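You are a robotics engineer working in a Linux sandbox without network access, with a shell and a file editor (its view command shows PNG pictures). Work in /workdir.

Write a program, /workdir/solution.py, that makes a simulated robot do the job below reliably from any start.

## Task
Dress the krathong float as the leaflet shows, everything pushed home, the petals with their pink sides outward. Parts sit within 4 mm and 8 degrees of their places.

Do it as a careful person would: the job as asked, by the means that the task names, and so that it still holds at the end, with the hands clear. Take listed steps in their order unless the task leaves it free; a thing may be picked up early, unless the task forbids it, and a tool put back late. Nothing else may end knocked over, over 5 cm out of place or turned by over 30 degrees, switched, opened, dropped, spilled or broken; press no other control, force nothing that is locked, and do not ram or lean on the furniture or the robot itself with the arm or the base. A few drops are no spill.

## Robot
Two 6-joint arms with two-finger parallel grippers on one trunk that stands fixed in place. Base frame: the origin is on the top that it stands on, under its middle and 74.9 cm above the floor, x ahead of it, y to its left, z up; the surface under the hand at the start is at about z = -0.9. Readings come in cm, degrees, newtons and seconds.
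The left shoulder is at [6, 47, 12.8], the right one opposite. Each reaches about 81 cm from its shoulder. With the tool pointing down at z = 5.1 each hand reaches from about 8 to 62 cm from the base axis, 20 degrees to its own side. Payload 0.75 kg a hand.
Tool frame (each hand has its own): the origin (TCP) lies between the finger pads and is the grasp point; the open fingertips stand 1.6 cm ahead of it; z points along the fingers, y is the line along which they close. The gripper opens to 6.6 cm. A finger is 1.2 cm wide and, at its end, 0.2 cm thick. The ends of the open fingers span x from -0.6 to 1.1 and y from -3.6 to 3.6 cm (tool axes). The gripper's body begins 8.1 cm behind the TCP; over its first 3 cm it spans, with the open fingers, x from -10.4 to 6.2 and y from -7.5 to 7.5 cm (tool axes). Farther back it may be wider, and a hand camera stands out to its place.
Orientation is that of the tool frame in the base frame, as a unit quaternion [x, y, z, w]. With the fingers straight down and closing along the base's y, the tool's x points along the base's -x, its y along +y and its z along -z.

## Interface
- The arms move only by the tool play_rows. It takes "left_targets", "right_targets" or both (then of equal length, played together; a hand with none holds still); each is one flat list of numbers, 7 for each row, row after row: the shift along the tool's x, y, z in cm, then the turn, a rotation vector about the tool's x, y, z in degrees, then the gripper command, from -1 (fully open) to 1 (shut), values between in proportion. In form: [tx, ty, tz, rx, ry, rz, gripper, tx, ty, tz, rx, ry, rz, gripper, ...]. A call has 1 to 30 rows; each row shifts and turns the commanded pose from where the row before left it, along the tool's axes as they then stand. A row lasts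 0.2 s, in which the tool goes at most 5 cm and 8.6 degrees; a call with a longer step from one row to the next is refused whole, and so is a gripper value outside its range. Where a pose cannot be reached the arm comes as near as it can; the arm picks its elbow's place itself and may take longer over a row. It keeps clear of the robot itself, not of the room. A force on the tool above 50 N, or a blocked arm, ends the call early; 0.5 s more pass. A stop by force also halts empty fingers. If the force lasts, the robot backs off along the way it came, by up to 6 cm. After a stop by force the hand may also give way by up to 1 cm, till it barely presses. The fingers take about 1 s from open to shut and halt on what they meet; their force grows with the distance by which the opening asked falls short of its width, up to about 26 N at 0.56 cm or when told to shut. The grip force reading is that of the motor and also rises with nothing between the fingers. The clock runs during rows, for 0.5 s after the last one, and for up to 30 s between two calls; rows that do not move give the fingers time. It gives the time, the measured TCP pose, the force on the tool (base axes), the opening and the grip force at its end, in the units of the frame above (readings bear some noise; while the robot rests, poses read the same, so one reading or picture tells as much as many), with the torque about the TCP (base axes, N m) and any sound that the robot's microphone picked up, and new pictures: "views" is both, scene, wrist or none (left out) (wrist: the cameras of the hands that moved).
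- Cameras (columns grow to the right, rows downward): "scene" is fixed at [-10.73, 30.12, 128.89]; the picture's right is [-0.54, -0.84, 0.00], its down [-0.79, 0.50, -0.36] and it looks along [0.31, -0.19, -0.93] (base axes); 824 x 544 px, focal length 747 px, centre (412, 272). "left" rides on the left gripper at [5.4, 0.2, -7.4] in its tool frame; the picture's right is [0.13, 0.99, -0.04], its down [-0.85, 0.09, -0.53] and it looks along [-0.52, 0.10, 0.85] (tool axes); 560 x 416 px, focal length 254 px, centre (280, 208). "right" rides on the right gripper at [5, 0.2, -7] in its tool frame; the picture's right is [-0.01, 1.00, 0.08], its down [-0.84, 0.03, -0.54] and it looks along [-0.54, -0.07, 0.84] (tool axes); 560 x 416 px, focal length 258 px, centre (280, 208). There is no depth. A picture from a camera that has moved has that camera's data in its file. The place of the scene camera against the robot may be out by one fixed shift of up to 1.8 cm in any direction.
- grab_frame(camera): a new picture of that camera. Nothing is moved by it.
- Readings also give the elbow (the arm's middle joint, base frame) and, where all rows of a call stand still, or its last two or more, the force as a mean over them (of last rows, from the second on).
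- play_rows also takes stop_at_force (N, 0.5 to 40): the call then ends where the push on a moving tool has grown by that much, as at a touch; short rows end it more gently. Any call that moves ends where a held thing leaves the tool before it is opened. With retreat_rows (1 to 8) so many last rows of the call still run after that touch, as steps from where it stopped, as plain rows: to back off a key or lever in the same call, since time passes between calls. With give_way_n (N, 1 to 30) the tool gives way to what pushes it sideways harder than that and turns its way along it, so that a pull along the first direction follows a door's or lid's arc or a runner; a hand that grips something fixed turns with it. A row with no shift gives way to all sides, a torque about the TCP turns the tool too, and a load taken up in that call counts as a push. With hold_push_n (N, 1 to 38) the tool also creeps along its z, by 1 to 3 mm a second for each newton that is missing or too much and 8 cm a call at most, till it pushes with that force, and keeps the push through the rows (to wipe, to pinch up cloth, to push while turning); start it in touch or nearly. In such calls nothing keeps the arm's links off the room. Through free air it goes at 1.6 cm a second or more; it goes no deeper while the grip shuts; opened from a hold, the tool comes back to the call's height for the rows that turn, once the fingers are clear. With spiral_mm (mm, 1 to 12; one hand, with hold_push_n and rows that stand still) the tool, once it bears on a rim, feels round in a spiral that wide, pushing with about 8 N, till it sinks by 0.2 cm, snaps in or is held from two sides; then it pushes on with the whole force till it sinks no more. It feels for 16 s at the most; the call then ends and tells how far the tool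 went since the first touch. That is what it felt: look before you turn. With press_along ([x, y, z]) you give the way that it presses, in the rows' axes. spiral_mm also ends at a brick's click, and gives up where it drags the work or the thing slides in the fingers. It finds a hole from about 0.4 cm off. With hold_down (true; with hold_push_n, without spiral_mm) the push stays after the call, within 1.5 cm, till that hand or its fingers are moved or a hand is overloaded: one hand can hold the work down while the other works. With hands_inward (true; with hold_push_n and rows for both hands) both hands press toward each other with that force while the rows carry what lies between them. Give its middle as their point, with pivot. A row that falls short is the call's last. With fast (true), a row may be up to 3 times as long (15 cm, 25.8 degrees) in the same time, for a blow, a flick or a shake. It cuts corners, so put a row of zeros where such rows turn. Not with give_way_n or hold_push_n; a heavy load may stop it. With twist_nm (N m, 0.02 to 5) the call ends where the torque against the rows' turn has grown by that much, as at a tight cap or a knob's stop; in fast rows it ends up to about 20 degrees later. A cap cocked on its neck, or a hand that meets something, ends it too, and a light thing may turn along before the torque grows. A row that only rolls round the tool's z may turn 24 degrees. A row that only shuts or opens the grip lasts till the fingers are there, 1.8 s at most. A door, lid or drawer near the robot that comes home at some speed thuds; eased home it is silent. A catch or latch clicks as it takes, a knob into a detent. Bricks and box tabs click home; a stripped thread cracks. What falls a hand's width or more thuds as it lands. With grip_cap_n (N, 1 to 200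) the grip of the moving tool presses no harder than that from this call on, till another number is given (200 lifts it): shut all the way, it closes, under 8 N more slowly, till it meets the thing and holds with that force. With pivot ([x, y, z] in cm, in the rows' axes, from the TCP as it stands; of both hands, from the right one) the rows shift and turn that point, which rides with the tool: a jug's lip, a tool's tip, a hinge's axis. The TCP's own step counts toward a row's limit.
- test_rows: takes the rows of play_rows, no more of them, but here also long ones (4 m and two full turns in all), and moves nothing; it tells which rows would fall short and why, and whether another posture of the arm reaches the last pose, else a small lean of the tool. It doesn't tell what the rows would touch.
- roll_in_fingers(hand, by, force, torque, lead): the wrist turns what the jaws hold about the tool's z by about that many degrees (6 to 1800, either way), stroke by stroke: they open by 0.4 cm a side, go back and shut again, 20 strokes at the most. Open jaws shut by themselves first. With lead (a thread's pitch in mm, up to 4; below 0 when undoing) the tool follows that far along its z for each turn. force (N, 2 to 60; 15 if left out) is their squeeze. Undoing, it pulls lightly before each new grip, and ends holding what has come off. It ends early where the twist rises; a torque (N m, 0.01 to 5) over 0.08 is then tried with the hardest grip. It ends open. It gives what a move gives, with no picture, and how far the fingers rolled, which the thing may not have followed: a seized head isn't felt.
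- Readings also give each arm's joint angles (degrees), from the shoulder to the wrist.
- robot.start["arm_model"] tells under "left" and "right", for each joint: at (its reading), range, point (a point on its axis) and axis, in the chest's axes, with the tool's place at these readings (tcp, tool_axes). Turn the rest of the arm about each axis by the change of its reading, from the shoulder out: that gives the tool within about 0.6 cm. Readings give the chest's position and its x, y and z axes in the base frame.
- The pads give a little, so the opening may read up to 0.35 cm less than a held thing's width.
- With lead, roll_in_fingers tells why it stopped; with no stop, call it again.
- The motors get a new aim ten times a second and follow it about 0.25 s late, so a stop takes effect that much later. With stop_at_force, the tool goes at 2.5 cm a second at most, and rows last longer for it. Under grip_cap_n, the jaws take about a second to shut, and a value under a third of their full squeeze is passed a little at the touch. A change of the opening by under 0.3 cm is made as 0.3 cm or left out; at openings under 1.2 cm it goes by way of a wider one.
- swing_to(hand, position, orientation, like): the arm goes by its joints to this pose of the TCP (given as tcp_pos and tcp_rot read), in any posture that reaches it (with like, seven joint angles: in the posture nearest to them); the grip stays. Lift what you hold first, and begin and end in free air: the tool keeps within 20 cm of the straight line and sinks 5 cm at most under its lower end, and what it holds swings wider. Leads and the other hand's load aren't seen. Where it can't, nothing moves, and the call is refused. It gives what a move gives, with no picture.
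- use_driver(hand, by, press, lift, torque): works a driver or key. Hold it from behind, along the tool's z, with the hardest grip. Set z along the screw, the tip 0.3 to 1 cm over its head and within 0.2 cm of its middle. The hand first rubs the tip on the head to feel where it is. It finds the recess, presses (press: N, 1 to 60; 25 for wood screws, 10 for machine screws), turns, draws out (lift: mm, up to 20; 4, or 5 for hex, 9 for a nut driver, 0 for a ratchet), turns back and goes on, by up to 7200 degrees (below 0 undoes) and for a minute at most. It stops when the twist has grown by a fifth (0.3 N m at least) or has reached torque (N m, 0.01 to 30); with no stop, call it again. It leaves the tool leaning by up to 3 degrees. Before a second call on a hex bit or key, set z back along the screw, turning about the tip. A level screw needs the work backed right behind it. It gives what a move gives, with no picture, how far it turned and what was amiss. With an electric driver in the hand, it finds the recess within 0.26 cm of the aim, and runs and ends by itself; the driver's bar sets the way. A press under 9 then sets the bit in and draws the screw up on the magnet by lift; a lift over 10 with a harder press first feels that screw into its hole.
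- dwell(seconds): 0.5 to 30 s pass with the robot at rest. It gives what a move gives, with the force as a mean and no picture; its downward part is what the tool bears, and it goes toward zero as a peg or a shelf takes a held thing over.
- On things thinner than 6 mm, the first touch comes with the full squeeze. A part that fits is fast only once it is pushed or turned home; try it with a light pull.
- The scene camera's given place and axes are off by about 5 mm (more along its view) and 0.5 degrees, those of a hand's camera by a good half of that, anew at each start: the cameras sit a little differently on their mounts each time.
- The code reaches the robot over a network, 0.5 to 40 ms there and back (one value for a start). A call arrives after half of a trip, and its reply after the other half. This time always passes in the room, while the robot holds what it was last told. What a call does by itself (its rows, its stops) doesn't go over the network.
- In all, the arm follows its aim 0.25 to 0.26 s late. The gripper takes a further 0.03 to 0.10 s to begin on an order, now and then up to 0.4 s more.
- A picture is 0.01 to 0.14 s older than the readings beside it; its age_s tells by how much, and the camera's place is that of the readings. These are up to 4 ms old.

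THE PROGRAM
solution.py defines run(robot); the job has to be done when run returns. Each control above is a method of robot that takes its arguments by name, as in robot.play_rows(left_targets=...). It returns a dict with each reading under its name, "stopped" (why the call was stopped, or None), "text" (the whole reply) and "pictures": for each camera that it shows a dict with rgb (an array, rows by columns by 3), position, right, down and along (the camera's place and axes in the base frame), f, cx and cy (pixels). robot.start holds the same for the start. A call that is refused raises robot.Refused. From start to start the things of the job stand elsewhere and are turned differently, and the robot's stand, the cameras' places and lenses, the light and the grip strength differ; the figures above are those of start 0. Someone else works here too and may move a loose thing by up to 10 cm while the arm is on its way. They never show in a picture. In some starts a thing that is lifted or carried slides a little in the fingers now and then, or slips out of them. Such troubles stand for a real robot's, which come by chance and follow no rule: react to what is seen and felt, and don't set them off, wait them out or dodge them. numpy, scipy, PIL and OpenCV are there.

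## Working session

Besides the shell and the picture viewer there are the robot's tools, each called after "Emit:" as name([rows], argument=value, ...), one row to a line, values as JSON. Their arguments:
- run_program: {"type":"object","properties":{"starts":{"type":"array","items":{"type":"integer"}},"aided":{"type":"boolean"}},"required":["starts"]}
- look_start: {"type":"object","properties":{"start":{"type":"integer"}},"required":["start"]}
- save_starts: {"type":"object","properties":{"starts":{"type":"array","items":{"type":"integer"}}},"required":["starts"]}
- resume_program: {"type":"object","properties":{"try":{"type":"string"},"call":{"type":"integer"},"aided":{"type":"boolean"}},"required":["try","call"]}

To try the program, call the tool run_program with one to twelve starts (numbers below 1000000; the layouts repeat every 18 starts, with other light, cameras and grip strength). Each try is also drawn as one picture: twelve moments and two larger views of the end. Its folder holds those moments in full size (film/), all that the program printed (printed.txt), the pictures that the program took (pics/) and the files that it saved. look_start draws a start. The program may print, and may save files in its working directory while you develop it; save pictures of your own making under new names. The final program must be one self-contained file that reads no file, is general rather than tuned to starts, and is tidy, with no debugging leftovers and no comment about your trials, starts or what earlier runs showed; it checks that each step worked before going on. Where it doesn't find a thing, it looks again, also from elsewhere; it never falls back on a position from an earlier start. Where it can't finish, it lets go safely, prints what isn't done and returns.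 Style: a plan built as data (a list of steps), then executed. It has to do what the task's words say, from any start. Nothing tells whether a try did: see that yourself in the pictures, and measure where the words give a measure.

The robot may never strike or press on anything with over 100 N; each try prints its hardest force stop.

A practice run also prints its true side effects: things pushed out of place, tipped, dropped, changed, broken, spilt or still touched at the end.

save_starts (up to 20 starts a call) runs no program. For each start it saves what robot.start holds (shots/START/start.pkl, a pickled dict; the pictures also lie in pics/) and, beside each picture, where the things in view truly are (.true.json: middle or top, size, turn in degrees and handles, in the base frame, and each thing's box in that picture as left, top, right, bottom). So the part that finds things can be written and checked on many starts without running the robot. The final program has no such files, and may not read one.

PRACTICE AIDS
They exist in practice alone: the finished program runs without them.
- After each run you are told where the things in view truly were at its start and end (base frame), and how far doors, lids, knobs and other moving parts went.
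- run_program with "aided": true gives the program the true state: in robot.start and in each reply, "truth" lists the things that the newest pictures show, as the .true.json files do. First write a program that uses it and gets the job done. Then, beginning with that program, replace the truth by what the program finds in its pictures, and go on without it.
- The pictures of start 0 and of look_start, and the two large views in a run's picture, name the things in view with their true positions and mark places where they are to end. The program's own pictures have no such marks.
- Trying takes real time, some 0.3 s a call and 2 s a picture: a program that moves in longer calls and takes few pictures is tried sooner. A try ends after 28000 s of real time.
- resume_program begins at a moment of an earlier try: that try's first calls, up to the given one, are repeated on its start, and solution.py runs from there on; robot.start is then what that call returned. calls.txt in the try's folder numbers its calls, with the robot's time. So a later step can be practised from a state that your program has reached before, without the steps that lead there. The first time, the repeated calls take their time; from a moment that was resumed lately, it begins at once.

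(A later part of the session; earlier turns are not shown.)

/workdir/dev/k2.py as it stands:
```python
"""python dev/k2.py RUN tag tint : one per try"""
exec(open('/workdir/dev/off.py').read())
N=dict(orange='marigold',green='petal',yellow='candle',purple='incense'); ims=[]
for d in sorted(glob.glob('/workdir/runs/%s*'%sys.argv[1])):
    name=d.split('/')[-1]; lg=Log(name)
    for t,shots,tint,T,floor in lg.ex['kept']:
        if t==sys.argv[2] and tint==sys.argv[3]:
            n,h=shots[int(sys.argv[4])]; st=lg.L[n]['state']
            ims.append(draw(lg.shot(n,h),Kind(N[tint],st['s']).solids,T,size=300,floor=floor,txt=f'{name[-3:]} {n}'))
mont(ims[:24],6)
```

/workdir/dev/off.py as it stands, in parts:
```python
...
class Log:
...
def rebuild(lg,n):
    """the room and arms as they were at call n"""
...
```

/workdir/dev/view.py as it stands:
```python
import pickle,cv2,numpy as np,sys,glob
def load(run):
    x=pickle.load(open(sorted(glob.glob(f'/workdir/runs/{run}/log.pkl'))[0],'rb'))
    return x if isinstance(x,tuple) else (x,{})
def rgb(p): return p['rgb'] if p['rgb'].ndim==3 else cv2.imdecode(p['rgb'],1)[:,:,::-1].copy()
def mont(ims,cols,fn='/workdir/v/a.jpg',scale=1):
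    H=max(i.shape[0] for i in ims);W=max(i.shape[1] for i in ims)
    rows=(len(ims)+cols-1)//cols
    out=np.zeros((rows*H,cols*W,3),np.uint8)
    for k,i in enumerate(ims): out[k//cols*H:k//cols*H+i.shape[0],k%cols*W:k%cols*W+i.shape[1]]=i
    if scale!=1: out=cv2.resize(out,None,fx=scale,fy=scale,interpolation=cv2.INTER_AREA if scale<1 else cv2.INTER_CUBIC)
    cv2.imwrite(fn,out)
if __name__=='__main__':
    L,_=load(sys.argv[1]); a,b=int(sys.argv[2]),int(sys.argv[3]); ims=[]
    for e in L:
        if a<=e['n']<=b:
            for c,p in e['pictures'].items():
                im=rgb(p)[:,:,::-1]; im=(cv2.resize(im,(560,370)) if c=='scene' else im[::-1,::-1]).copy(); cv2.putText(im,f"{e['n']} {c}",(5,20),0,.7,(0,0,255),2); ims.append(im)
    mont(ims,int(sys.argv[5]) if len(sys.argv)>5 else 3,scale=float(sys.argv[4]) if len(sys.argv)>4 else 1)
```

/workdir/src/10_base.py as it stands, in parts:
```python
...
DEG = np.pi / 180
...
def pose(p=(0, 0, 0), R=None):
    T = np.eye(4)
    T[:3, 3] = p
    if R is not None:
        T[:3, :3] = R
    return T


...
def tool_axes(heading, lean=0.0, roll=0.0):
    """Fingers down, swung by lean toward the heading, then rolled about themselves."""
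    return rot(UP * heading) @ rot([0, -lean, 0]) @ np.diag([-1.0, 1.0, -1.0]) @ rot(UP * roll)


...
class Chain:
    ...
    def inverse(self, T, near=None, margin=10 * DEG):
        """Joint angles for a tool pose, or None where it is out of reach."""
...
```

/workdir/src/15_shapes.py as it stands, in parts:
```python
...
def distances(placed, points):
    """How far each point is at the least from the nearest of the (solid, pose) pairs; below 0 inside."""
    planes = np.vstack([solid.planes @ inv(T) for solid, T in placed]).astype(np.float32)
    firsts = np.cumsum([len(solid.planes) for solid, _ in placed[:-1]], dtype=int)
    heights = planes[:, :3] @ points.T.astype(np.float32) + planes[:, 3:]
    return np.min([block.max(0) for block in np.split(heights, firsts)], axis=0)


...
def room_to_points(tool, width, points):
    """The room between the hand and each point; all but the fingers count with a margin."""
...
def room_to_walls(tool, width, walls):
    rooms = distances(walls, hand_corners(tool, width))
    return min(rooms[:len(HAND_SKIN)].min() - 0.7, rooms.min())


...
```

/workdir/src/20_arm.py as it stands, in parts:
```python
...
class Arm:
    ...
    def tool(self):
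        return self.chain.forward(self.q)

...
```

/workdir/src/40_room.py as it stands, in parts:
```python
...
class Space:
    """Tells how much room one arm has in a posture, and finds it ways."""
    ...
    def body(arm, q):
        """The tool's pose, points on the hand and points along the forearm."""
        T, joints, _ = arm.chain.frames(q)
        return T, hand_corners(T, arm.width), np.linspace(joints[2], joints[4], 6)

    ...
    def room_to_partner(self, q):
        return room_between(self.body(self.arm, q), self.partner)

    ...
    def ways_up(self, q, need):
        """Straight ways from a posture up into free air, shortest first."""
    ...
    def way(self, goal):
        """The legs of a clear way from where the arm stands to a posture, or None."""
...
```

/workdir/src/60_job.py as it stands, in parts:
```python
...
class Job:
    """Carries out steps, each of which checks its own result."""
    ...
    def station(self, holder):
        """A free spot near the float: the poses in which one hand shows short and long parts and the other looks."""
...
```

```bash
cd /workdir; cat > dev/w1.py <<'EOF'
exec(open('/workdir/dev/off.py').read())
def parts(sp,q):
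    arm=sp.arm; T,_,fa=sp.body(arm,q)
    return np.array([room_to_points(T,arm.width,sp.points).min(),room_to_walls(T,arm.width,sp.walls),distances(sp.walls,fa).min()-4,cdist(fa,sp.points).min()-4,sp.room_to_partner(q)])
for spec in sys.argv[1:]:
    name,ns=spec.split(':'); lg=Log(name)
    for n in map(int,ns.split(',')):
        room,arms=rebuild(lg,n); j=Job.__new__(Job); j.room=room; j.arms=arms; l,r=arms
        print('==',name,n,'left',l.tool[:3,3],l.q/DEG,'right',r.tool[:3,3],r.q/DEG,r.width)
        sp=Space(room,r); print('here',parts(sp,r.q),'ups',[len(sp.ways_up(r.q,k)) for k in(2,1)])
        rest=pose((22,26*r.side,28),tool_axes(-50*DEG*r.side,18*DEG))
        for nm,T in (('rest',rest),('watch',j.station(l)[2])):
            q=r.chain.inverse(T); t=time.time(); w=sp.way(q); print(nm,T[:3,3],q/DEG,parts(sp,q),'ups',[len(sp.ways_up(q,k)) for k in(2,1)],'way',w and [len(x) for x in w],round(time.time()-t,1))
EOF
python dev/w1.py 017_start371:351,470,473,477 017_start366:346 017_start375:629,631,633,635
```

```text
== 017_start371 351 left [19.88 -3.79  6.83] [ 78.73  22.63  95.   -22.61  40.28  46.08] right [ 33.63 -13.77  11.26] [ 57.07   6.02 108.5  -18.01  46.07  62.9 ] 4.32
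here [ 3.07  6.29 14.44 20.01 -0.73] ups [0, 0]
station left 2.13 [20.3  -4.24  8.1 ]
rest [ 22. -26.  28.] [ 53.47 -29.41 109.54   1.48  79.81   7.95] [ 5.   15.51  7.41 35.16 12.45] ups [7, 7] way None 0.1
watch [ 16.14 -18.41  16.03] [ 69.43 -34.67 145.96   5.81  20.67   0.26] [ 5.    8.17  3.69 26.63  4.9 ] ups [3, 8] way None 0.1
== 017_start371 470 left [22.02 26.07 28.07] [ 51.15 -29.66 109.34   1.87  84.     1.81] right [24.09 18.99  9.6 ] [ 76.78  47.46  49.24  -8.7   43.5  -10.71] 0.8
here [ 0.02  5.98 10.78 14.81  0.03] ups [0, 0]
station left 2.13 [20.37 -4.3   8.1 ]
rest [ 22. -26.  28.] [ 53.47 -29.41 109.54   1.48  79.81   7.95] [ 5.   15.51  7.41 35.16 33.64] ups [7, 7] way None 0.1
watch [ 16.19 -18.47  16.03] [ 69.31 -34.75 146.01   5.82  20.71   0.25] [ 5.    8.14  3.66 26.62 34.2 ] ups [2, 8] way None 0.1
== 017_start371 473 left [21.9  26.03 28.04] [ 51.58 -29.63 109.34   1.68  84.16   2.18] right [24.09 18.96  9.77] [ 76.79  47.44  48.88  -8.69  44.05 -10.8 ] 0.8
here [ 0.05  6.15 10.81 14.92 -0.89] ups [0, 0]
station left 2.13 [20.37 -4.3   8.1 ]
rest [ 22. -26.  28.] [ 53.47 -29.41 109.54   1.48  79.81   7.95] [ 5.   15.51  7.41 35.16 33.55] ups [7, 7] way None 0.1
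watch [ 16.19 -18.47  16.03] [ 69.31 -34.75 146.01   5.82  20.71   0.25] [ 5.    8.14  3.66 26.62 34.12] ups [2, 8] way None 0.1
== 017_start371 477 left [21.9  26.03 28.04] [ 51.54 -29.63 109.34   1.7   84.16   2.16] right [24.12 18.96  9.97] [ 76.81  47.42  48.55  -8.83  44.43 -10.8 ] 0.8
here [-0.04  6.34 10.84 15.02 -0.86] ups [0, 0]
station left 2.13 [20.37 -4.3   8.1 ]
rest [ 22. -26.  28.] [ 53.47 -29.41 109.54   1.48  79.81   7.95] [ 5.   15.51  7.41 35.16 33.56] ups [7, 7] way None 0.1
watch [ 16.19 -18.47  16.03] [ 69.31 -34.75 146.01   5.82  20.71   0.25] [ 5.    8.14  3.66 26.62 34.13] ups [2, 8] way None 0.1
== 017_start366 346 left [24.1  -3.56  8.74] [ 76.62  22.98  92.27 -27.31  38.7   45.58] right [41.91 -5.19 12.03] [50.49 25.53 77.59 -3.6  53.3  -1.89] 4.38
here [ 3.61  6.49 15.9  18.63  0.96] ups [0, 0]
station left 2.28 [23.93 -3.07  8.68]
rest [ 22. -26.  28.] [ 53.52 -28.67 108.75  -1.47  81.26  -1.57] [ 5.   15.51  7.6  39.74 13.47] ups [7, 7] way None 0.1
watch [ 19.32 -16.1   15.12] [ 66.07 -24.14 138.78   2.9   22.7   -9.45] [ 5.    9.19  8.7  30.98  3.08] ups [8, 8] way None 0.1
== 017_start375 629 left [21.84 25.9  27.76] [ 53.06 -29.07 109.69  -0.    79.79   4.31] right [19.18 18.26  8.21] [ 75.77  46.78  52.19  13.2   45.88 -20.78] 0.74
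here [-0.44  4.71 12.04 15.05  0.31] ups [5, 6]
station left 2.13 [24.13 -3.38  8.24]
rest [ 22. -26.  28.] [ 54.05 -28.74 109.16  -1.9   79.11   7.28] [ 5.   15.51  7.35 39.04 33.42] ups [7, 7] way [6, 31, 0] 0.1
watch [ 17.78 -17.2   16.66] [ 69.83 -30.31 142.19  -5.26  19.78   9.24] [ 5.    9.35  5.37 31.17 32.45] ups [8, 8] way [6, 39, 0] 0.1
== 017_start375 631 left [21.83 25.89 27.77] [ 53.04 -29.08 109.69   0.09  79.77   4.31] right [19.18 18.27  8.21] [ 75.79  46.82  52.12  13.11  45.93 -21.  ] 0.74
here [-0.44  4.71 12.04 15.04  0.31] ups [5, 6]
station left 2.13 [24.13 -3.38  8.24]
rest [ 22. -26.  28.] [ 54.05 -28.74 109.16  -1.9   79.11   7.28] [ 5.   15.51  7.35 39.04 33.42] ups [7, 7] way [6, 31, 0] 0.1
watch [ 17.78 -17.2   16.66] [ 69.83 -30.31 142.19  -5.26  19.78   9.24] [ 5.    9.35  5.37 31.17 32.45] ups [8, 8] way [6, 39, 0] 0.1
== 017_start375 633 left [21.84 25.99 27.75] [ 52.79 -29.1  109.7    0.2   79.98   4.13] right [19.18 18.27  8.21] [ 75.79  46.82  52.12  13.13  45.92 -21.07] 0.74
here [-0.44  4.71 12.04 15.04  0.42] ups [5, 6]
station left 2.13 [24.13 -3.38  8.24]
rest [ 22. -26.  28.] [ 54.05 -28.74 109.16  -1.9   79.11   7.28] [ 5.   15.51  7.35 39.04 33.5 ] ups [7, 7] way [6, 31, 0] 0.1
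watch [ 17.78 -17.2   16.66] [ 69.83 -30.31 142.19  -5.26  19.78   9.24] [ 5.    9.35  5.37 31.17 32.53] ups [8, 8] way [6, 39, 0] 0.1
== 017_start375 635 left [21.87 26.07 27.77] [ 52.5  -29.08 109.6    0.4   80.21   3.91] right [19.18 18.27  8.21] [ 75.79  46.82  52.12  13.13  45.92 -21.07] 0.74
here [-0.44  4.71 12.04 15.04  0.48] ups [5, 6]
station left 2.13 [24.13 -3.38  8.24]
rest [ 22. -26.  28.] [ 54.05 -28.74 109.16  -1.9   79.11   7.28] [ 5.   15.51  7.35 39.04 33.57] ups [7, 7] way [6, 31, 0] 0.1
watch [ 17.78 -17.2   16.66] [ 69.83 -30.31 142.19  -5.26  19.78   9.24] [ 5.    9.35  5.37 31.17 32.6 ] ups [8, 8] way [6, 39, 0] 0.1
```

```bash
cd /workdir && python dev/k2.py 017 entered yellow 0; grep -h -B3 -A1 "entered" runs/017_start375/trace.txt | grep -A4 -B4 "MISS candle" | head -12 | cut -c1-140; for s in 365; do awk '($1>=722 && $1<=790)' runs/017_start$s/trace.txt | grep -v "creep\|seated" | cut -c1-170; done
```

```text
1145 1697 creep -0.35 [-0.07  0.03  0.06] [0.9 1.  4.5] 0.99
1146 1698 creep -0.35 [-0.04  0.03 -0.22] [1.5 1.3 4.7] 0.99
1147 1699 creep -0.35 [ 0.01 -0.01 -0.69] [1.9 1.9 3.7] 0.99
1148 1699 entered [ 0.96  0.31 -0.07] [  5.9    0.42 110.  ]
1148 1699 MISS candle 0 0 0.76
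--
1169 1726 creep -0.35 [-0.02  0.04 -0.25] [0.2 2.1 4.2] 0.99
1170 1727 creep -0.35 [ 0.02  0.04 -0.58] [0.6 2.2 3.8] 0.99
1171 1728 creep -0.35 [ 0.02  0.01 -0.94] [0.8 2.9 3.5] 0.99
1172 1729 entered [ 0.97  0.31 -0.09] [  6.38   0.42 107.  ]
1172 1729 MISS candle 0 1 0.95
--
722 1070 SUNK petal 7 0 1.92
723 1070 STEP release
726 1075 register [14  0 16 15  6] [ 0.    0.02  0.04 -0.03  0.01 -0.05] 0.16
726 1075 part petal 7 [ 0.06 -0.07  0.24] [-2.21 -0.49 -0.99] [0.51 0.32]
726 1075 STEP pick
731 1089 part petal None [-2.01 -1.08  0.04] [0.08 0.11 1.96] [0.27 0.19]
731 1089 TROUBLE the petal is not where it was
731 1089 STEP wake
733 1090 STEP inspect_float
741 1111 locate [34.47 -4.54  3.54] 0.0 11.91 0.45
741 1111 STEP survey
762 1172 rack [ 30.14 -29.58   0.91] [25.12 30.16] 659.09
762 1172 rack [35.12 28.46  0.91] [24.43 30.36] 666.0
762 1172 stand petal [24.75 34.59  0.29] 176.56 0.45 0.58 [96, 65, 71, 59, 60, 0]
762 1172 stand petal [31.2  33.9   0.06] 176.89 0.45 0.31 [142, 55, 48, 46, 45, 0]
762 1172 stand petal [23.95 23.88  0.33] 176.06 0.43 0.58 [0, 65, 63, 60, 69, 0]
762 1172 stand petal [49.48 13.5   0.35] -45.74 0.4 0.38 [2, 41, 45, 44, 20, 0]
762 1172 stand petal [31.21 34.51  0.3 ] 178.02 0.36 0.28 [162, 62, 62, 59, 51]
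762 1172 stand petal [ 48.3  -15.67  -0.27] -11.16 0.34 0.37 [0, 31, 37, 36, 3]
762 1172 stand petal [49.39 13.49  0.4 ] -46.54 0.34 0.38 [3, 41, 45, 45, 20, 0]
762 1172 stand petal [49.53 12.52  0.01] -16.7 0.27 0.29 [0, 34, 35, 36, 15, 0]
762 1172 stand petal [ 44.14 -21.47   0.11] -53.1 0.25 0.31 [0, 46, 53, 38, 31]
762 1172 stand petal [49.37 19.    0.43] -175.79 0.23 0.13 [38, 48, 52, 53, 22]
762 1172 stand petal [50.02 26.47  0.41] -4.42 0.23 0.11 [44, 24, 44, 47, 44]
762 1172 stand petal [ 35.03 -18.05   0.32] -116.62 0.23 0.19 [0, 58, 63, 55, 65]
762 1172 stand petal [49.93 26.07  0.44] -4.88 0.22 0.11 [49, 23, 47, 47, 44]
762 1172 stand petal [31.01 33.64  0.25] 174.24 0.22 0.27 [157, 62, 60, 58, 53, 0]
762 1172 stand petal [ 45.74 -21.06   0.2 ] 153.89 0.21 0.26 [0, 54, 54, 55, 41]
762 1172 stand petal [50.19 29.62  0.39] -2.22 0.21 0.1 [24, 39, 19, 47, 46]
762 1172 stand petal [49.37 13.54  0.43] -45.92 0.21 0.37 [2, 42, 45, 45, 19, 0]
762 1172 stand petal [ 32.17 -14.62   0.23] 81.2 0.2 0.23 [0, 0, 48, 50, 36, 68]
762 1172 stand candle [ 33.8  -30.1    0.15] 0.0 0.7 0.51 [0, 40, 38, 34, 40]
762 1172 stand incense [ 40.76 -38.26   0.15] -0.01 0.63 0.71 [66, 44, 68, 65]
762 1172 stand incense [ 41.08 -30.48   0.18] 0.01 0.6 0.71 [77, 79, 68, 68]
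762 1172 stand incense [ 41.43 -22.72   0.19] 0.02 0.48 0.67 [0, 70, 75, 69, 72]
781 1240 rack [ 30.2  -29.5    0.91] [25.29 30.27] 665.16
781 1240 rack [35.21 28.05  0.91] [25.14 30.3 ] 685.84
781 1240 stand petal [24.02 23.79  0.3 ] 176.69 0.48 0.59 [0, 60, 65, 62, 68, 0, 45, 46, 0, 21, 0]
781 1240 stand petal [24.74 34.56  0.32] 176.58 0.46 0.59 [94, 66, 70, 59, 60, 0, 54, 0, 0, 60, 0]
781 1240 stand petal [31.36 34.43 -0.13] 177.66 0.45 0.35 [139, 53, 46, 46, 43, 0, 39, 8, 60, 54, 0]
781 1240 stand petal [49.69 13.47  0.47] -52.48 0.39 0.3 [1, 40, 43, 42, 16, 0, 41, 48, 46, 36, 0]
781 1240 stand petal [ 48.46 -15.46  -0.26] -11.93 0.29 0.28 [0, 31, 33, 38, 3, 0, 49, 40, 39, 29]
781 1240 stand petal [49.44 13.42  0.31] 147.25 0.28 0.29 [2, 47, 53, 53, 33, 0, 49, 55, 55, 54, 0]
781 1240 stand petal [49.57 13.43  0.5 ] -41.75 0.27 0.33 [3, 41, 45, 44, 20, 0, 44, 51, 52, 41, 0]
781 1240 stand petal [ 36.11 -18.37   0.47] 85.77 0.22 0.18 [0, 50, 56, 45, 61, 0, 0, 53, 44, 58, 71]
781 1240 stand petal [50.6  12.99  0.15] -147.52 0.22 0.24 [3, 46, 45, 39, 20, 0, 27, 53, 45, 40, 0]
781 1240 stand petal [ 43.87 -21.54   0.56] -58.01 0.22 0.23 [0, 54, 60, 45, 41, 0, 60, 63, 51, 56]
781 1240 stand candle [ 33.81 -30.21   0.15] -0.0 0.72 0.51 [0, 40, 39, 34, 40, 0, 39, 35, 36, 39]
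781 1240 stand incense [ 40.72 -38.27   0.11] -0.02 0.71 0.73 [66, 44, 68, 65, 76, 72, 50, 72]
781 1240 stand incense [ 41.09 -30.51   0.13] 0.01 0.68 0.71 [77, 78, 68, 67, 0, 80, 79, 79, 75]
781 1240 stand incense [ 41.49 -22.72   0.16] 0.02 0.53 0.67 [0, 70, 75, 69, 72, 0, 73, 80, 80, 79]
781 1240 STEP choose_stations
781 1240 stage marigold 0.0 []
781 1240 stage petal 12.16 [('l', None, 6, 5.2, 35), ('r', 6, 8, 7.7, 21), ('l', None, 6, 5.2, 35), ('l', None, 5, 7.7, 25)]
781 1240 stage candle 1.61 [('r', None, 0, 8.7, 20)]
781 1240 stage incense 9.35 [('r', None, 15, 11.9, 15), ('r', None, 14, 11.9, 15), ('r', None, 16, 11.9, 15)]
781 1240 STEP pick
786 1279 part petal None [-0.03 -0.31 -0.  ] [ 0.1   0.81 -3.29] [0.26 0.16]
786 1279 TROUBLE the petal is not where it was
786 1279 STEP wake
788 1280 STEP inspect_float
```

View /workdir/v/a.jpg

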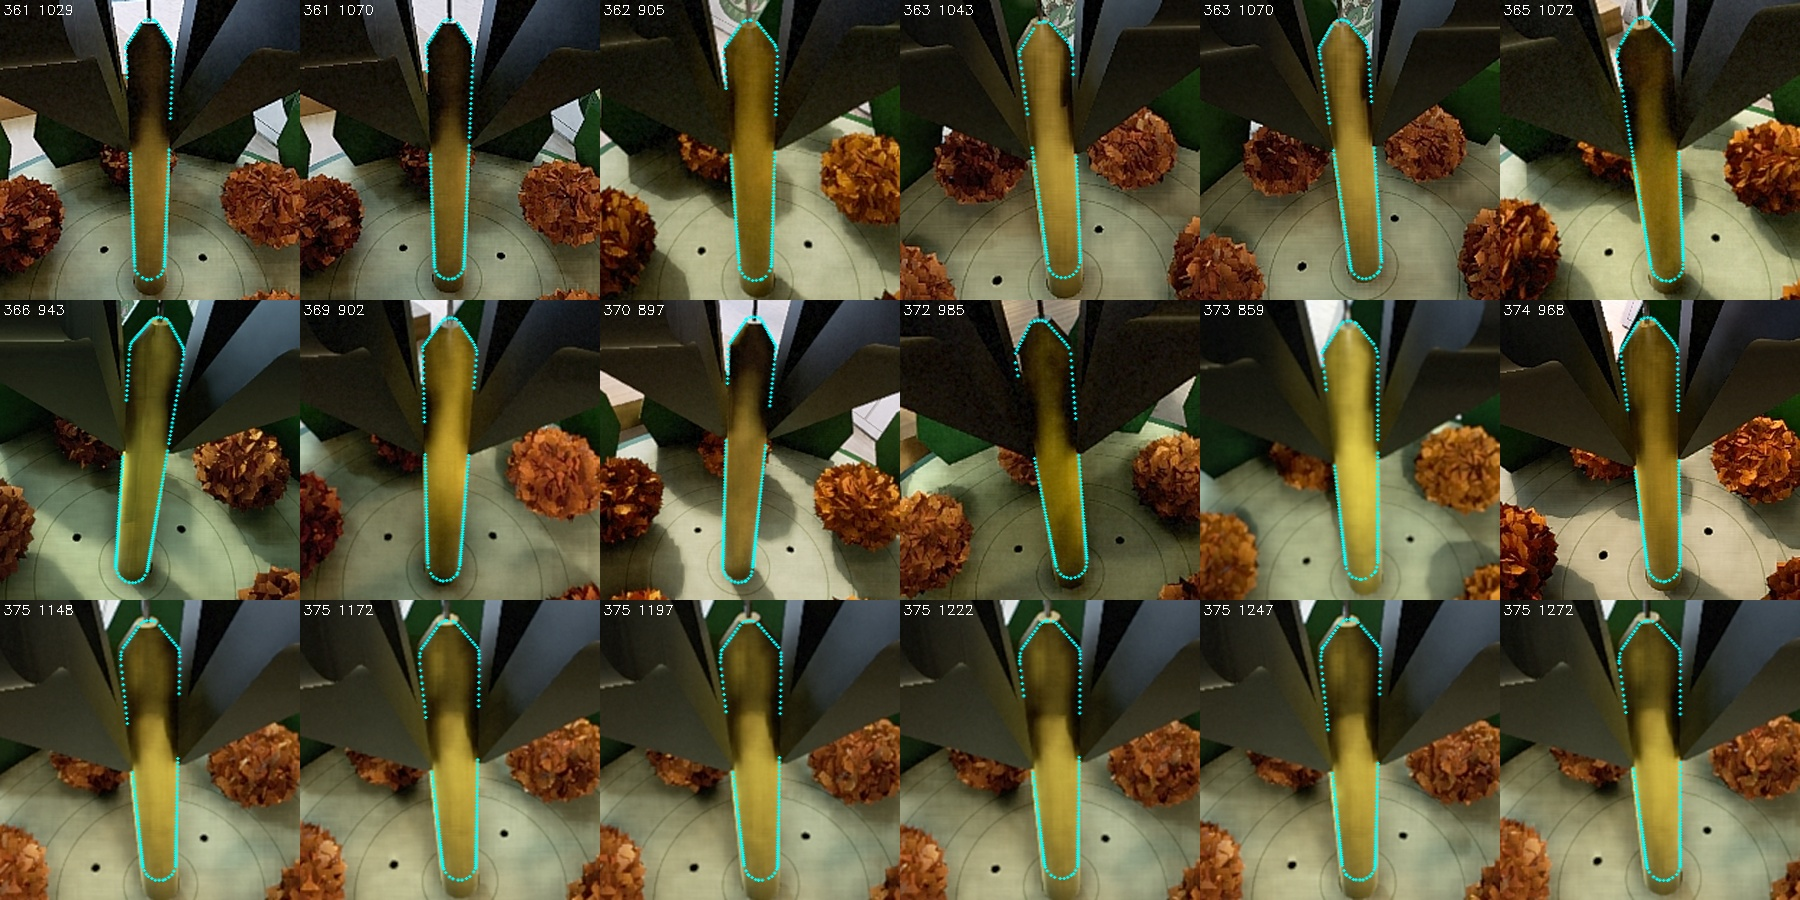

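```bash
cd /workdir && wc -l src/*.py && cat src/60_job.py
```

```text
  199 src/10_base.py
  169 src/15_shapes.py
  251 src/20_arm.py
   85 src/25_outline.py
  127 src/30_float.py
  187 src/40_room.py
  173 src/50_find.py
  145 src/55_plan.py
  433 src/60_job.py
 1769 total

# ---------------------------------------------------------------- the job

# Views as turn from the arm's own heading, lean and roll in degrees, and distance.
HIGH_VIEWS = [(0, 15, 0, 22), (0, 25, 80, 21), (0, 22, 145, 21), (30, 30, 60, 21), (-30, 30, 0, 21),
              (-25, 25, -80, 22), (0, 22, -145, 21), (25, 15, -60, 24)]
LOW_VIEWS = [(-60, 35, 0, 19), (-30, 20, 0, 23), (-20, 45, 0, 19), (0, 30, 0, 16), (20, 45, 0, 19),
             (30, 20, 0, 23), (60, 35, 0, 19)]
WIDE_VIEWS = [(-40, 22, 0, 40), (-10, 15, 0, 35), (35, 18, 0, 37), (70, 22, 0, 40)]
FLOAT_VIEWS = [[(-25, 12, 0, 36), (25, 25, 0, 36)], [(-15, 32, 0, 33), (40, 18, 0, 34)],
               [(-45, 25, 0, 34), (10, 18, 0, 31)]]
# Small moves that may bring a hidden hole into view, as rise, shift and tilt in degrees; the smallest come first.
PEEKS = sorted(itertools.product((0.5, 2.5, 5, 8), np.vstack([ring(way, 12 if way else 1) for way in range(6)]),
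                                 (0, 8, 16, 24)), key=lambda peek: peek[0] / 2 + np.linalg.norm(peek[1]) + peek[2] / 3)
IN_HAND = np.array([0.3, 0.12, 0.3, 0.025, 0.08, 0.025])  # how far a part may sit off, along and round the tool's axes


class Job:
    """Carries out steps, each of which checks its own result."""

    def __init__(self, robot):
        self.arms = [Arm(robot, hand) for hand in HANDS]
        for arm, partner in zip(self.arms, self.arms[::-1]):
            arm.partner = partner
        self.homes = {arm: arm.tool for arm in self.arms}
        self.room, self.leaflet, self.stations = None, None, {}
        self.sightings, self.calibrated = [], False
        self.failures = []  # the tool poses of grasps that went wrong
        self.close_ups = []  # pictures in which a part was not as expected
        self.knacks = {key: Knack() for key in itertools.product(self.arms, ORDER)}
        self.float_views = itertools.cycle(FLOAT_VIEWS)
        self.side_view = None  # the other hand's picture of the held part, with the holding tool's pose then

    def execute(self, plan):
        for step in plan:
            trace("STEP", step.action)  #D
            try:
                getattr(self, step.action)(*step.args)
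            except Trouble:
                self.failures += [grasp.part.pose @ grasp.tool for grasp in step.args if isinstance(grasp, Grasp)]
                raise

    def count(self):
        return len(self.room.seated()) if self.room else 0

    def preparation(self):
        """The steps that find out how things stand, at the start or after a trouble."""
        if not self.calibrated:
            actions = ["wake", "find_float", "learn_arms", "survey", "choose_stations", "refine_arms"]
        elif any(arm.kind for arm in self.arms):
            actions = ["wake", "inspect_float", "choose_stations"]
        else:
            actions = ["wake", "inspect_float", "survey", "choose_stations"]
        return [Step(action) for action in actions]

    # ------------------------------------------------------------ getting about

    def wake(self):
        for arm in self.arms:
            arm.resume()
            if arm.kind and not arm.feels(arm.kind):
                trace("LOST", arm.kind.name, arm.tool[:3, 3], arm.width)  #D
                arm.kind = arm.hold = None

    def travel(self, arm, goal, elbow_room=5.0):
        """Take the tool to a pose by a clear way, sending the other hand off where it is near."""
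        q = arm.chain.inverse(goal, margin=4 * DEG)
        if q is None:
            raise Trouble("the %s hand can't reach its goal" % arm.hand)
        if Space(self.room, arm).room_to_partner(q) < elbow_room or not self.move(arm, q):
            self.park(arm.partner)
            if not self.move(arm, q):
                raise Trouble("the %s hand has no clear way" % arm.hand)

    def move(self, arm, q):
        legs = Space(self.room, arm).way(q)
        for leg in legs or []:
            arm.follow(leg)
        return legs is not None

    def park(self, arm):
        rest = pose((22, 26 * arm.side, 28), tool_axes(-50 * DEG * arm.side, 18 * DEG))
        if gap(arm.tool, rest)[0] > 2 and not self.move(arm, arm.chain.inverse(rest)):
            raise Trouble("the %s hand has no clear way" % arm.hand)

    def roomy(self, arm, T, need=2.0):
        q = arm.chain.inverse(T)
        return q is not None and overhang(q) < 13.5 and Space(self.room, arm).room_to_things(q) > need

    def look_at(self, arm, target, views):
        """Pictures of a target from these views, or from the nearest ones that the arm can take."""
        arm.fingers(Arm.OPEN)
        self.park(arm.partner)
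        for turn, lean, roll, distance in views:
            heading = arm.chain.heading(target) + arm.side * turn * DEG
            for factor, more in itertools.product((1, 1.15, 0.85, 1.3), (0, 10, -10, 20)):
                T = arm.view(target, heading, (lean + more) * DEG, roll * DEG, distance * factor)
                if self.roomy(arm, T):
                    self.travel(arm, T)
                    yield arm.look()
                    break
            else:  #D
                trace("no view", arm.hand, turn, lean, roll, distance)  #D

    # ------------------------------------------------------------ getting to know the room

    def find_float(self):
        """Find the float roughly, and take the room round it as filled till it has been seen."""
        level = FLOAT_HEIGHT - 0.6
        for (turn, shift), arm in itertools.product([(0, 0), (30, 4), (45, 0), (0, -6), (30, -10), (-25, 2)], self.arms):
            view = pose((shift, 0, 0)) @ self.homes[arm] @ flat_pose(0, 0, 0, arm.side * turn * DEG)
            if self.room:
                self.travel(arm, view)
            else:
                arm.partner.go(self.homes[arm.partner])
                arm.go(view)
            shot = arm.look()
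            pixels, holes = match_holes(shot, level, 0.96, 1.0)
            trace("find", arm.hand, holes)  #D
            if len(holes) >= 7:
                self.room = Room(fit_flat(HOLES[holes] * 0.96, shot.on_level(pixels, level)), 0.96)
                return
        raise Trouble("the float is not to be seen")

    def sight(self, shot, within=np.inf):
        """Keep where a picture shows the holes; gives the float's pose by them, which must be as expected."""
        room = self.room
        pixels, holes = match_holes(shot, room.top[2, 3], room.scale, 0.8)
        trace("sight", shot.arm.hand, len(holes))  #D
        if len(holes) < 8:
            return room.top
        self.sightings.append((shot, pixels, holes))
        top = fit_flat(HOLES[holes] * room.scale, shot.on_level(pixels, room.top[2, 3]))
        if gap(top, room.top)[0] > within:
            raise Trouble("the float has been moved")
        return top

    def fit_arms(self):
        """Fit the arms' errors to the sightings; gives the float's pose and size."""
        before = [arm.errors for arm in self.arms]
        if all(sum(shot.arm is arm for shot, _, _ in self.sightings) >= 4 for arm in self.arms):
            top, scale, misses = calibrate(self.arms, self.sightings, self.room.top, self.room.scale)
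            trace("cal", top[:3, 3], yaw_of(top) / DEG, scale * 100, misses.max(), len(misses), [round(np.abs(a.errors / ERROR_SPREAD).max(), 1) for a in self.arms])  #D
            if np.sum(misses > 0.7) < 2 and all(np.abs(arm.errors / ERROR_SPREAD).max() < 7 for arm in self.arms):
                return top, scale
        for arm, errors in zip(self.arms, before):
            arm.assume(errors)
        raise Trouble("the float's holes don't fit together from view to view")

    def learn_arms(self):
        """Measure the arms' errors, and the float's place and size, on its holes."""
        self.sightings, self.leaflet, self.stations = [], None, {}
        first, second = self.arms
        for arm, views in [(first, HIGH_VIEWS[:5]), (second, HIGH_VIEWS), (first, HIGH_VIEWS[5:])]:
            for shot in self.look_at(arm, self.room.top[:3, 3], views):
                self.room.top = self.sight(shot)
        self.room = Room(*self.fit_arms())

    def refine_arms(self):
        """Measure the arms again in postures like those that they will work in."""
        for arm in self.arms:
            for T in (self.stations[arm.partner][2], self.stations[arm][1], self.stations[arm][0]):
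                self.travel(arm, T)
                self.sight(arm.look(), 2.0)
            for shot in self.look_at(arm, self.room.top[:3, 3], LOW_VIEWS):
                self.sight(shot, 2.0)
            self.park(arm)
        self.room.correct(*self.fit_arms())
        self.calibrated = True

    def inspect_float(self):
        """See where the float stands now, and what sits in it."""
        room = self.room
        arm = min(self.arms, key=lambda arm: (arm.kind is not None, gap(arm.tool, room.top)[0]))
        shots = list(self.look_at(arm, room.top[:3, 3], next(self.float_views)))
        top = locate_float(shots, room)
        if gap(top, room.top)[0] > 1.5:
            self.stations = {}
        room.move_float(top)
        room.parts = [part for part in room.parts if part.hole is None] + seated_parts(shots, room)

    def survey(self):
        """Find the leaflet, the racks and the parts that stand in them."""
        room, shots, self.close_ups = self.room, self.close_ups, []
        for turn, shift in [(0, (0, 0)), (-15, (10, -2)), (15, (-3, -8))]:
            for arm in self.arms:
                centre = np.array([self.homes[arm][0, 3] + shift[0], (27 + shift[1]) * arm.side, room.top[2, 3]])
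                shots += self.look_at(arm, centre, [(first + turn, *rest) for first, *rest in WIDE_VIEWS])
                self.leaflet = self.leaflet or find_leaflet(shots + [shot for shot, _, _ in self.sightings], room)
                room.fixtures["ahead"] = self.leaflet or room.fixtures["ahead"]
            racks, standing = find_racks(shots, room), []
            for name in ("petal", "marigold", "candle", "incense") if racks else ():
                standing += standing_parts(shots, room, racks.values(), room.kinds[name], standing)
            if len(standing) + len(room.seated()) == len(HOLES):
                room.parts = [*room.seated().values(), *standing]
                room.fixtures.update(racks)
                return
        raise Trouble("not all parts are to be seen")

    def choose_stations(self):
        self.stations = self.stations or {arm: self.station(arm) for arm in self.arms}

    def station(self, holder):
        """A free spot near the float: the poses in which one hand shows short and long parts and the other looks."""
        room, watcher, choices = self.room, holder.partner, []
        showing, watching = Space(room, holder, loaded=False), Space(room, watcher, loaded=False)
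        for away, aside, lift in itertools.product((15, 13, 17, 9, 5), (0, 3, -3, 6, -6), (0, 3, 10)):
            spot = np.array([room.top[0, 3] - away, room.top[1, 3] + aside, room.table + 4 + lift])
            low = pose(spot + UP * 5, tool_axes(holder.chain.heading(spot) + holder.side * 25 * DEG, 32 * DEG))
            shown = [holder.chain.inverse(T) for T in (low, raised(low, 7))]
            if any(q is None for q in shown) or (away < 12 and lift < 10):
                continue
            free = min(distances(room.walls(), spot[None])[0], cdist([spot + UP * 4], showing.points).min() - 3,
                       *map(showing.room_to_things, shown))
            for turn, lean, distance in [(10, 40, 24), (0, 42, 24), (0, 46, 26), (-10, 46, 28)]:
                heading = watcher.chain.heading(spot) + watcher.side * turn * DEG
                watch = watcher.view(spot + UP * 3.5, heading, lean * DEG, 0, distance)
                q = watcher.chain.inverse(watch)
                if q is not None:
                    apart = min(room_between(Space.body(watcher, q), Space.body(holder, p)) for p in shown)
                    drawback = abs(away - 15) + abs(aside) + 2 * lift + distance - turn / 5
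                    choices.append((min(3, free, apart, watching.room_to_things(q)) - 0.03 * drawback,
                                    (low, raised(low, 7), watch)))
        if not choices:
            raise Trouble("there is no spot where the hands can meet")
        trace("station", holder.hand, max(c[0] for c in choices), max(choices, key=lambda c: c[0])[1][0][:3, 3])  #D
        return max(choices, key=lambda choice: choice[0])[1]

    # ------------------------------------------------------------ handling parts

    def sight_part(self, arm, part, spread):
        """A standing part's pose as the hand's camera has it now; None where it isn't there, or not that way round."""
        room, T, shot = self.room, part.pose, arm.look()
        if part.hole is not None:
            T = register(shot, room)[0] @ inv(room.top) @ T
        fits = [fit_pose([(shot, np.eye(4))], part.kind.solids, T @ flat_pose(0, 0, 0, turn), np.array(spread),
                         floor=room.floor(part), blinds=room.blinds(but=part), runs=2)
                for turn in ((0,) if part.kind.round else (0, np.pi))]
        scores = [mean_match(matches) for _, matches in fits]
        trace("part", part.kind.name, part.hole, (inv(T) @ fits[0][0])[:3, 3], rotvec((inv(T) @ fits[0][0])[:3, :3]) / DEG, np.array(scores))  #D
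        keep("part", [shot], part.kind.solids, fits[0][0], room.floor(part))  #D
        if scores[0] > max(0.28, scores[-1] - 0.08):
            return fits[0][0]
        self.close_ups = [shot]
        return None

    def pick(self, grasp):
        arm, part, kind = grasp.arm, grasp.part, grasp.part.kind
        arm.fingers(kind.opening + (0.6 if part.hole is None else 0))
        self.travel(arm, backed(part.pose @ grasp.tool, BACK))
        found = self.sight_part(arm, part, [0.45, 0.45, 0.05, 0.01, 0.01, 1e-4 if kind.round else 0.04])
        if found is None:
            raise Trouble("the %s is not where it was" % kind.name)
        if part.hole is None:
            self.room.move_rack(part, found)
        goal = found @ grasp.tool
        arm.go(raised(goal, 1.0))
        arm.lower(goal, PAD)
        if np.hypot(*arm.offset(goal, PAD)[:2]) > 0.1:
            arm.creep(goal, PAD, 0)
        hold = inv(arm.tool) @ found
        hold[1, 3] -= (hold @ grasp.tool)[1, 3]
        arm.fingers(0, kind.force)
        trace("grip", arm.width)  #D
        if not arm.feels(kind):
            arm.fingers(kind.opening)
            arm.go(backed(arm.tool, BACK))
            raise Trouble("the fingers missed the %s" % kind.name)
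        self.room.parts.remove(part)
        arm.kind, arm.hold = kind, hold
        arm.draw(hold[:3, 3], self.room.depth + 0.8)

    def gauge(self, arm):
        """Measure with both hands' cameras how the part sits in the fingers."""
        low, high, watch = self.stations[arm]
        self.travel(arm, between(low, high, np.clip((np.linalg.norm(arm.hold[:3, 3]) - 6) / 6, 0, 1)), 0)
        if gap(arm.partner.tool, watch)[0] > 1.5 and not self.move(arm.partner, arm.partner.chain.inverse(watch)):
            raise Trouble("the %s hand has no clear way" % arm.partner.hand)
        arm.partner.fingers(Arm.OPEN)
        own = arm.look()
        self.side_view = arm.partner.look(), own.tool
        views = [(own, own.tool), self.side_view]
        fits = {width: fit_pose(views, arm.kind.solids, arm.hold, IN_HAND * width, about=pose(PAD), runs=2)
                for width in (1, 2.5, 5)}
        best = max(fits, key=lambda width: mean_match(fits[width][1]) - 0.01 * width)
        hold, matches = fit_pose(views, arm.kind.solids, fits[best][0], IN_HAND, about=np.eye(4), runs=3)
        trace("gauge", arm.kind.name, hold[:3, 3], hold[:3, 3] - arm.hold[:3, 3], rotvec(hold[:3, :3] @ arm.hold[:3, :3].T) / DEG, np.array([mean_match([m]) for m in matches]), arm.width, best)  #D
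        keep("gauge", [own, self.side_view[0]], arm.kind.solids, own.tool @ hold)  #D
        if mean_match(matches[:1]) < 0.22 or mean_match(matches[1:]) < 0.3:
            raise Trouble("the %s is not in the fingers as it should be" % arm.kind.name)
        arm.hold = hold

    def over_hole(self, grasp, top):
        """The tool pose that has the held part upright on the mouth of its hole."""
        room, hold = self.room, grasp.arm.hold
        mouth = top @ inv(room.top) @ room.mouth(grasp.part.hole)
        spin = yaw_of(grasp.tool) - yaw_of(inv(hold)) if grasp.part.kind.round else 0.0
        return mouth @ flat_pose(0, 0, 0, spin) @ inv(hold)

    def aim(self, grasp):
        """Hover over the hole and see exactly where it is; gives the tool pose for the part's tip on it."""
        arm, room = grasp.arm, self.room
        goal = self.over_hole(grasp, room.top)
        self.travel(arm, raised(goal, HOVER + 2))
        arm.go(raised(goal, HOVER))
        shot = arm.look()
        hold, matches = fit_pose([(shot, shot.tool), self.side_view], arm.kind.solids, arm.hold, IN_HAND,
                                 about=np.eye(4), runs=2)
        trace("hover", hold[:3, 3] - arm.hold[:3, 3], np.array([mean_match([m]) for m in matches]), arm.width)  #D
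        keep("hover", [shot], arm.kind.solids, shot.tool @ hold)  #D
        if mean_match(matches[:1]) < 0.25 or gap(hold, arm.hold)[0] > 0.2:
            return None
        arm.hold = between(arm.hold, hold, 0.5)
        return self.over_hole(grasp, self.sight_hole(shot, grasp.part.hole))

    def sight_hole(self, shot, hole, may_peek=True):
        """The float's pose as the hovering hand sees it; the hand steps aside for that where no hole shows."""
        arm, room = shot.arm, self.room
        held = [(solid, shot.tool @ arm.hold) for solid in arm.kind.solids]
        top, found = register(shot, room)
        if len(found) < 4 and not float_in_place(shot, room, held):
            raise Trouble("the float is not where it was")
        room.move_float(flat_pose(*top[:2, 3], room.top[2, 3], yaw_of(top)))
        path = may_peek and hole not in found and len(found) < 2 and self.way_to_peek(shot, hole, held)
        if path:
            arm.follow(path, 1.2)
            top = self.sight_hole(arm.look(), hole, False)
            arm.follow(path[-2::-1], 1.2)
            arm.go(raised(shot.tool, 1.0))
            arm.go(shot.tool)
        return top

    def way_to_peek(self, shot, hole, held):
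        """A short clear way from the place of a picture to one that shows the hole, or None."""
        arm, room = shot.arm, self.room
        space, rim = Space(room, arm), apply(room.mouth(hole), ring(0.7, 8))
        need = min(0.7, 0.8 * space.room_at(arm.q))
        for rise, shift, tilt in PEEKS:
            T = pose(shift) @ raised(shot.tool, rise) @ pose(PAD, rot([0, tilt * DEG, 0])) @ pose(-PAD)
            back = shot.tool @ inv(T)
            if shot.sees(apply(back, rim), held + [(solid, back @ P) for solid, P in room.blinds()]).all():
                up = arm.chain.line(arm.q, raised(shot.tool, rise))
                across = up and arm.chain.line(up[-1], T)
                if across and space.clear(up + across, need):
                    trace("peek", rise, shift, tilt)  #D
                    return up + across
        return None

    def insert(self, grasp):
        """Set the held part into its hole and push it home, measuring it anew where it may have shifted."""
        arm, knack = grasp.arm, self.knacks[grasp.arm, grasp.part.kind.name]
        for attempt in range(9):
            goal = self.aim(grasp)
            if goal is not None:
                trace("shift", knack.SHIFTS[knack.best])  #D
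                goal, tip = knack.correct(goal), arm.hold[:3, 3]
                home = self.push_home(arm, goal, tip)
                depth = -arm.offset(goal, tip)[2]
                trace("SUNK" if home else "MISS", arm.kind.name, grasp.part.hole, attempt, depth)  #D
                knack.learn(home)
                arm.ease(tip)
                if home:
                    return
                arm.draw(tip, depth + 0.8)
            if goal is None or attempt % 3 == 0 or depth > 0.4:
                self.gauge(arm)
        raise Trouble("the %s won't go home" % arm.kind.name)

    def push_home(self, arm, goal, tip):
        """Whether the tip goes freely into the hole, not giving way in the fingers, and is then felt on its bottom."""
        kind, depth = arm.kind, self.room.depth
        arm.line_up(goal, tip)
        if arm.press(goal, tip, 0.65, kind.touch) < 0.5 or not self.sits_firm(arm):
            return False
        goal = pose(arm.offset(goal, tip) * [1, 1, 0]) @ goal
        arm.press(goal, tip, depth - 0.4, kind.push)
        force = np.clip(arm.push + kind.touch, kind.touch, kind.push)
        return abs(arm.press(goal, tip, depth + 0.6, force) - depth) < 0.5

    def sits_firm(self, arm):
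        """Whether the hand's camera shows the held part as it was measured."""
        shot, spread = arm.look(), np.array([0.15, 0.1, 0.2, 0.08, 0.1, 0.04])
        hold, matches = fit_pose([(shot, shot.tool)], arm.kind.solids, arm.hold, spread, about=pose(PAD),
                                 floor=self.room.top[2, 3], blinds=self.room.blinds(), runs=2)
        trace("entered", (inv(arm.hold) @ hold)[:3, 3], np.array([gap(hold, arm.hold)[1] / DEG, mean_match(matches), len(matches[0])]))  #D
        keep("entered", [shot], arm.kind.solids, shot.tool @ hold)  #D
        return mean_match(matches) > 0.25 and gap(hold, arm.hold)[0] < 0.9

    def release(self, grasp):
        """Let go of the part, and see that it stays."""
        arm, part, room = grasp.arm, grasp.part, self.room
        arm.kind = arm.hold = None
        part.pose = room.seat(part.hole)
        room.parts.append(part)
        arm.fingers(part.kind.opening)
        arm.go(backed(arm.tool, BACK))
        if self.sight_part(arm, part, [0.05, 0.05, 0.3, 0.03, 0.03, 1e-4 if part.kind.round else 0.04]) is None:
            raise Trouble("the %s did not stay in its hole" % part.kind.name)

    def check_dressing(self):
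        if self.count() < len(HOLES):
            raise Trouble("a part has left the float")

    def put_down(self, arm):
        """Lower what a hand still holds onto a free spot of the bench, and let go there."""
        if arm.kind:
            self.travel(arm, self.station(arm)[1])
            lowest = min(apply(arm.tool @ arm.hold, arm.kind.skin)[:, 2].min(), hand_corners(arm.tool, Arm.OPEN)[:, 2].min())
            arm.go(raised(arm.tool, self.room.table + 0.3 - lowest))
            arm.kind = arm.hold = None
        arm.fingers(Arm.OPEN)


def run(robot):
    job, troubles = Job(robot), []
    expose(job)  #D
    ending = [Step("inspect_float"), Step("check_dressing")] + [Step("park", (arm,)) for arm in job.arms]
    while len(troubles) < 20 and sum(count == job.count() for count, _ in troubles) < 4:
        try:
            job.execute(job.preparation())
            job.execute(Planner(job.room, job.arms, job.failures).plan() + ending)
            print("The krathong is dressed.")
            return
        except (Trouble, robot.Refused) as trouble:
            trace("TROUBLE", trouble)  #D
            troubles.append((job.count(), trouble))
    for arm in job.arms if job.room else ():
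        try:
            job.execute([Step("wake"), Step("put_down", (arm,)), Step("park", (arm,))])
        except (Trouble, robot.Refused) as trouble:
            print("The %s hand stays where it is: %s." % (arm.hand, trouble))
    lacking = [name for hole, name in enumerate(HOLE_KINDS) if not job.room or hole not in job.room.seated()]
    print("Not done, since %s. The float lacks: %s." % (troubles[-1][1], ", ".join(lacking) or "nothing"))
```

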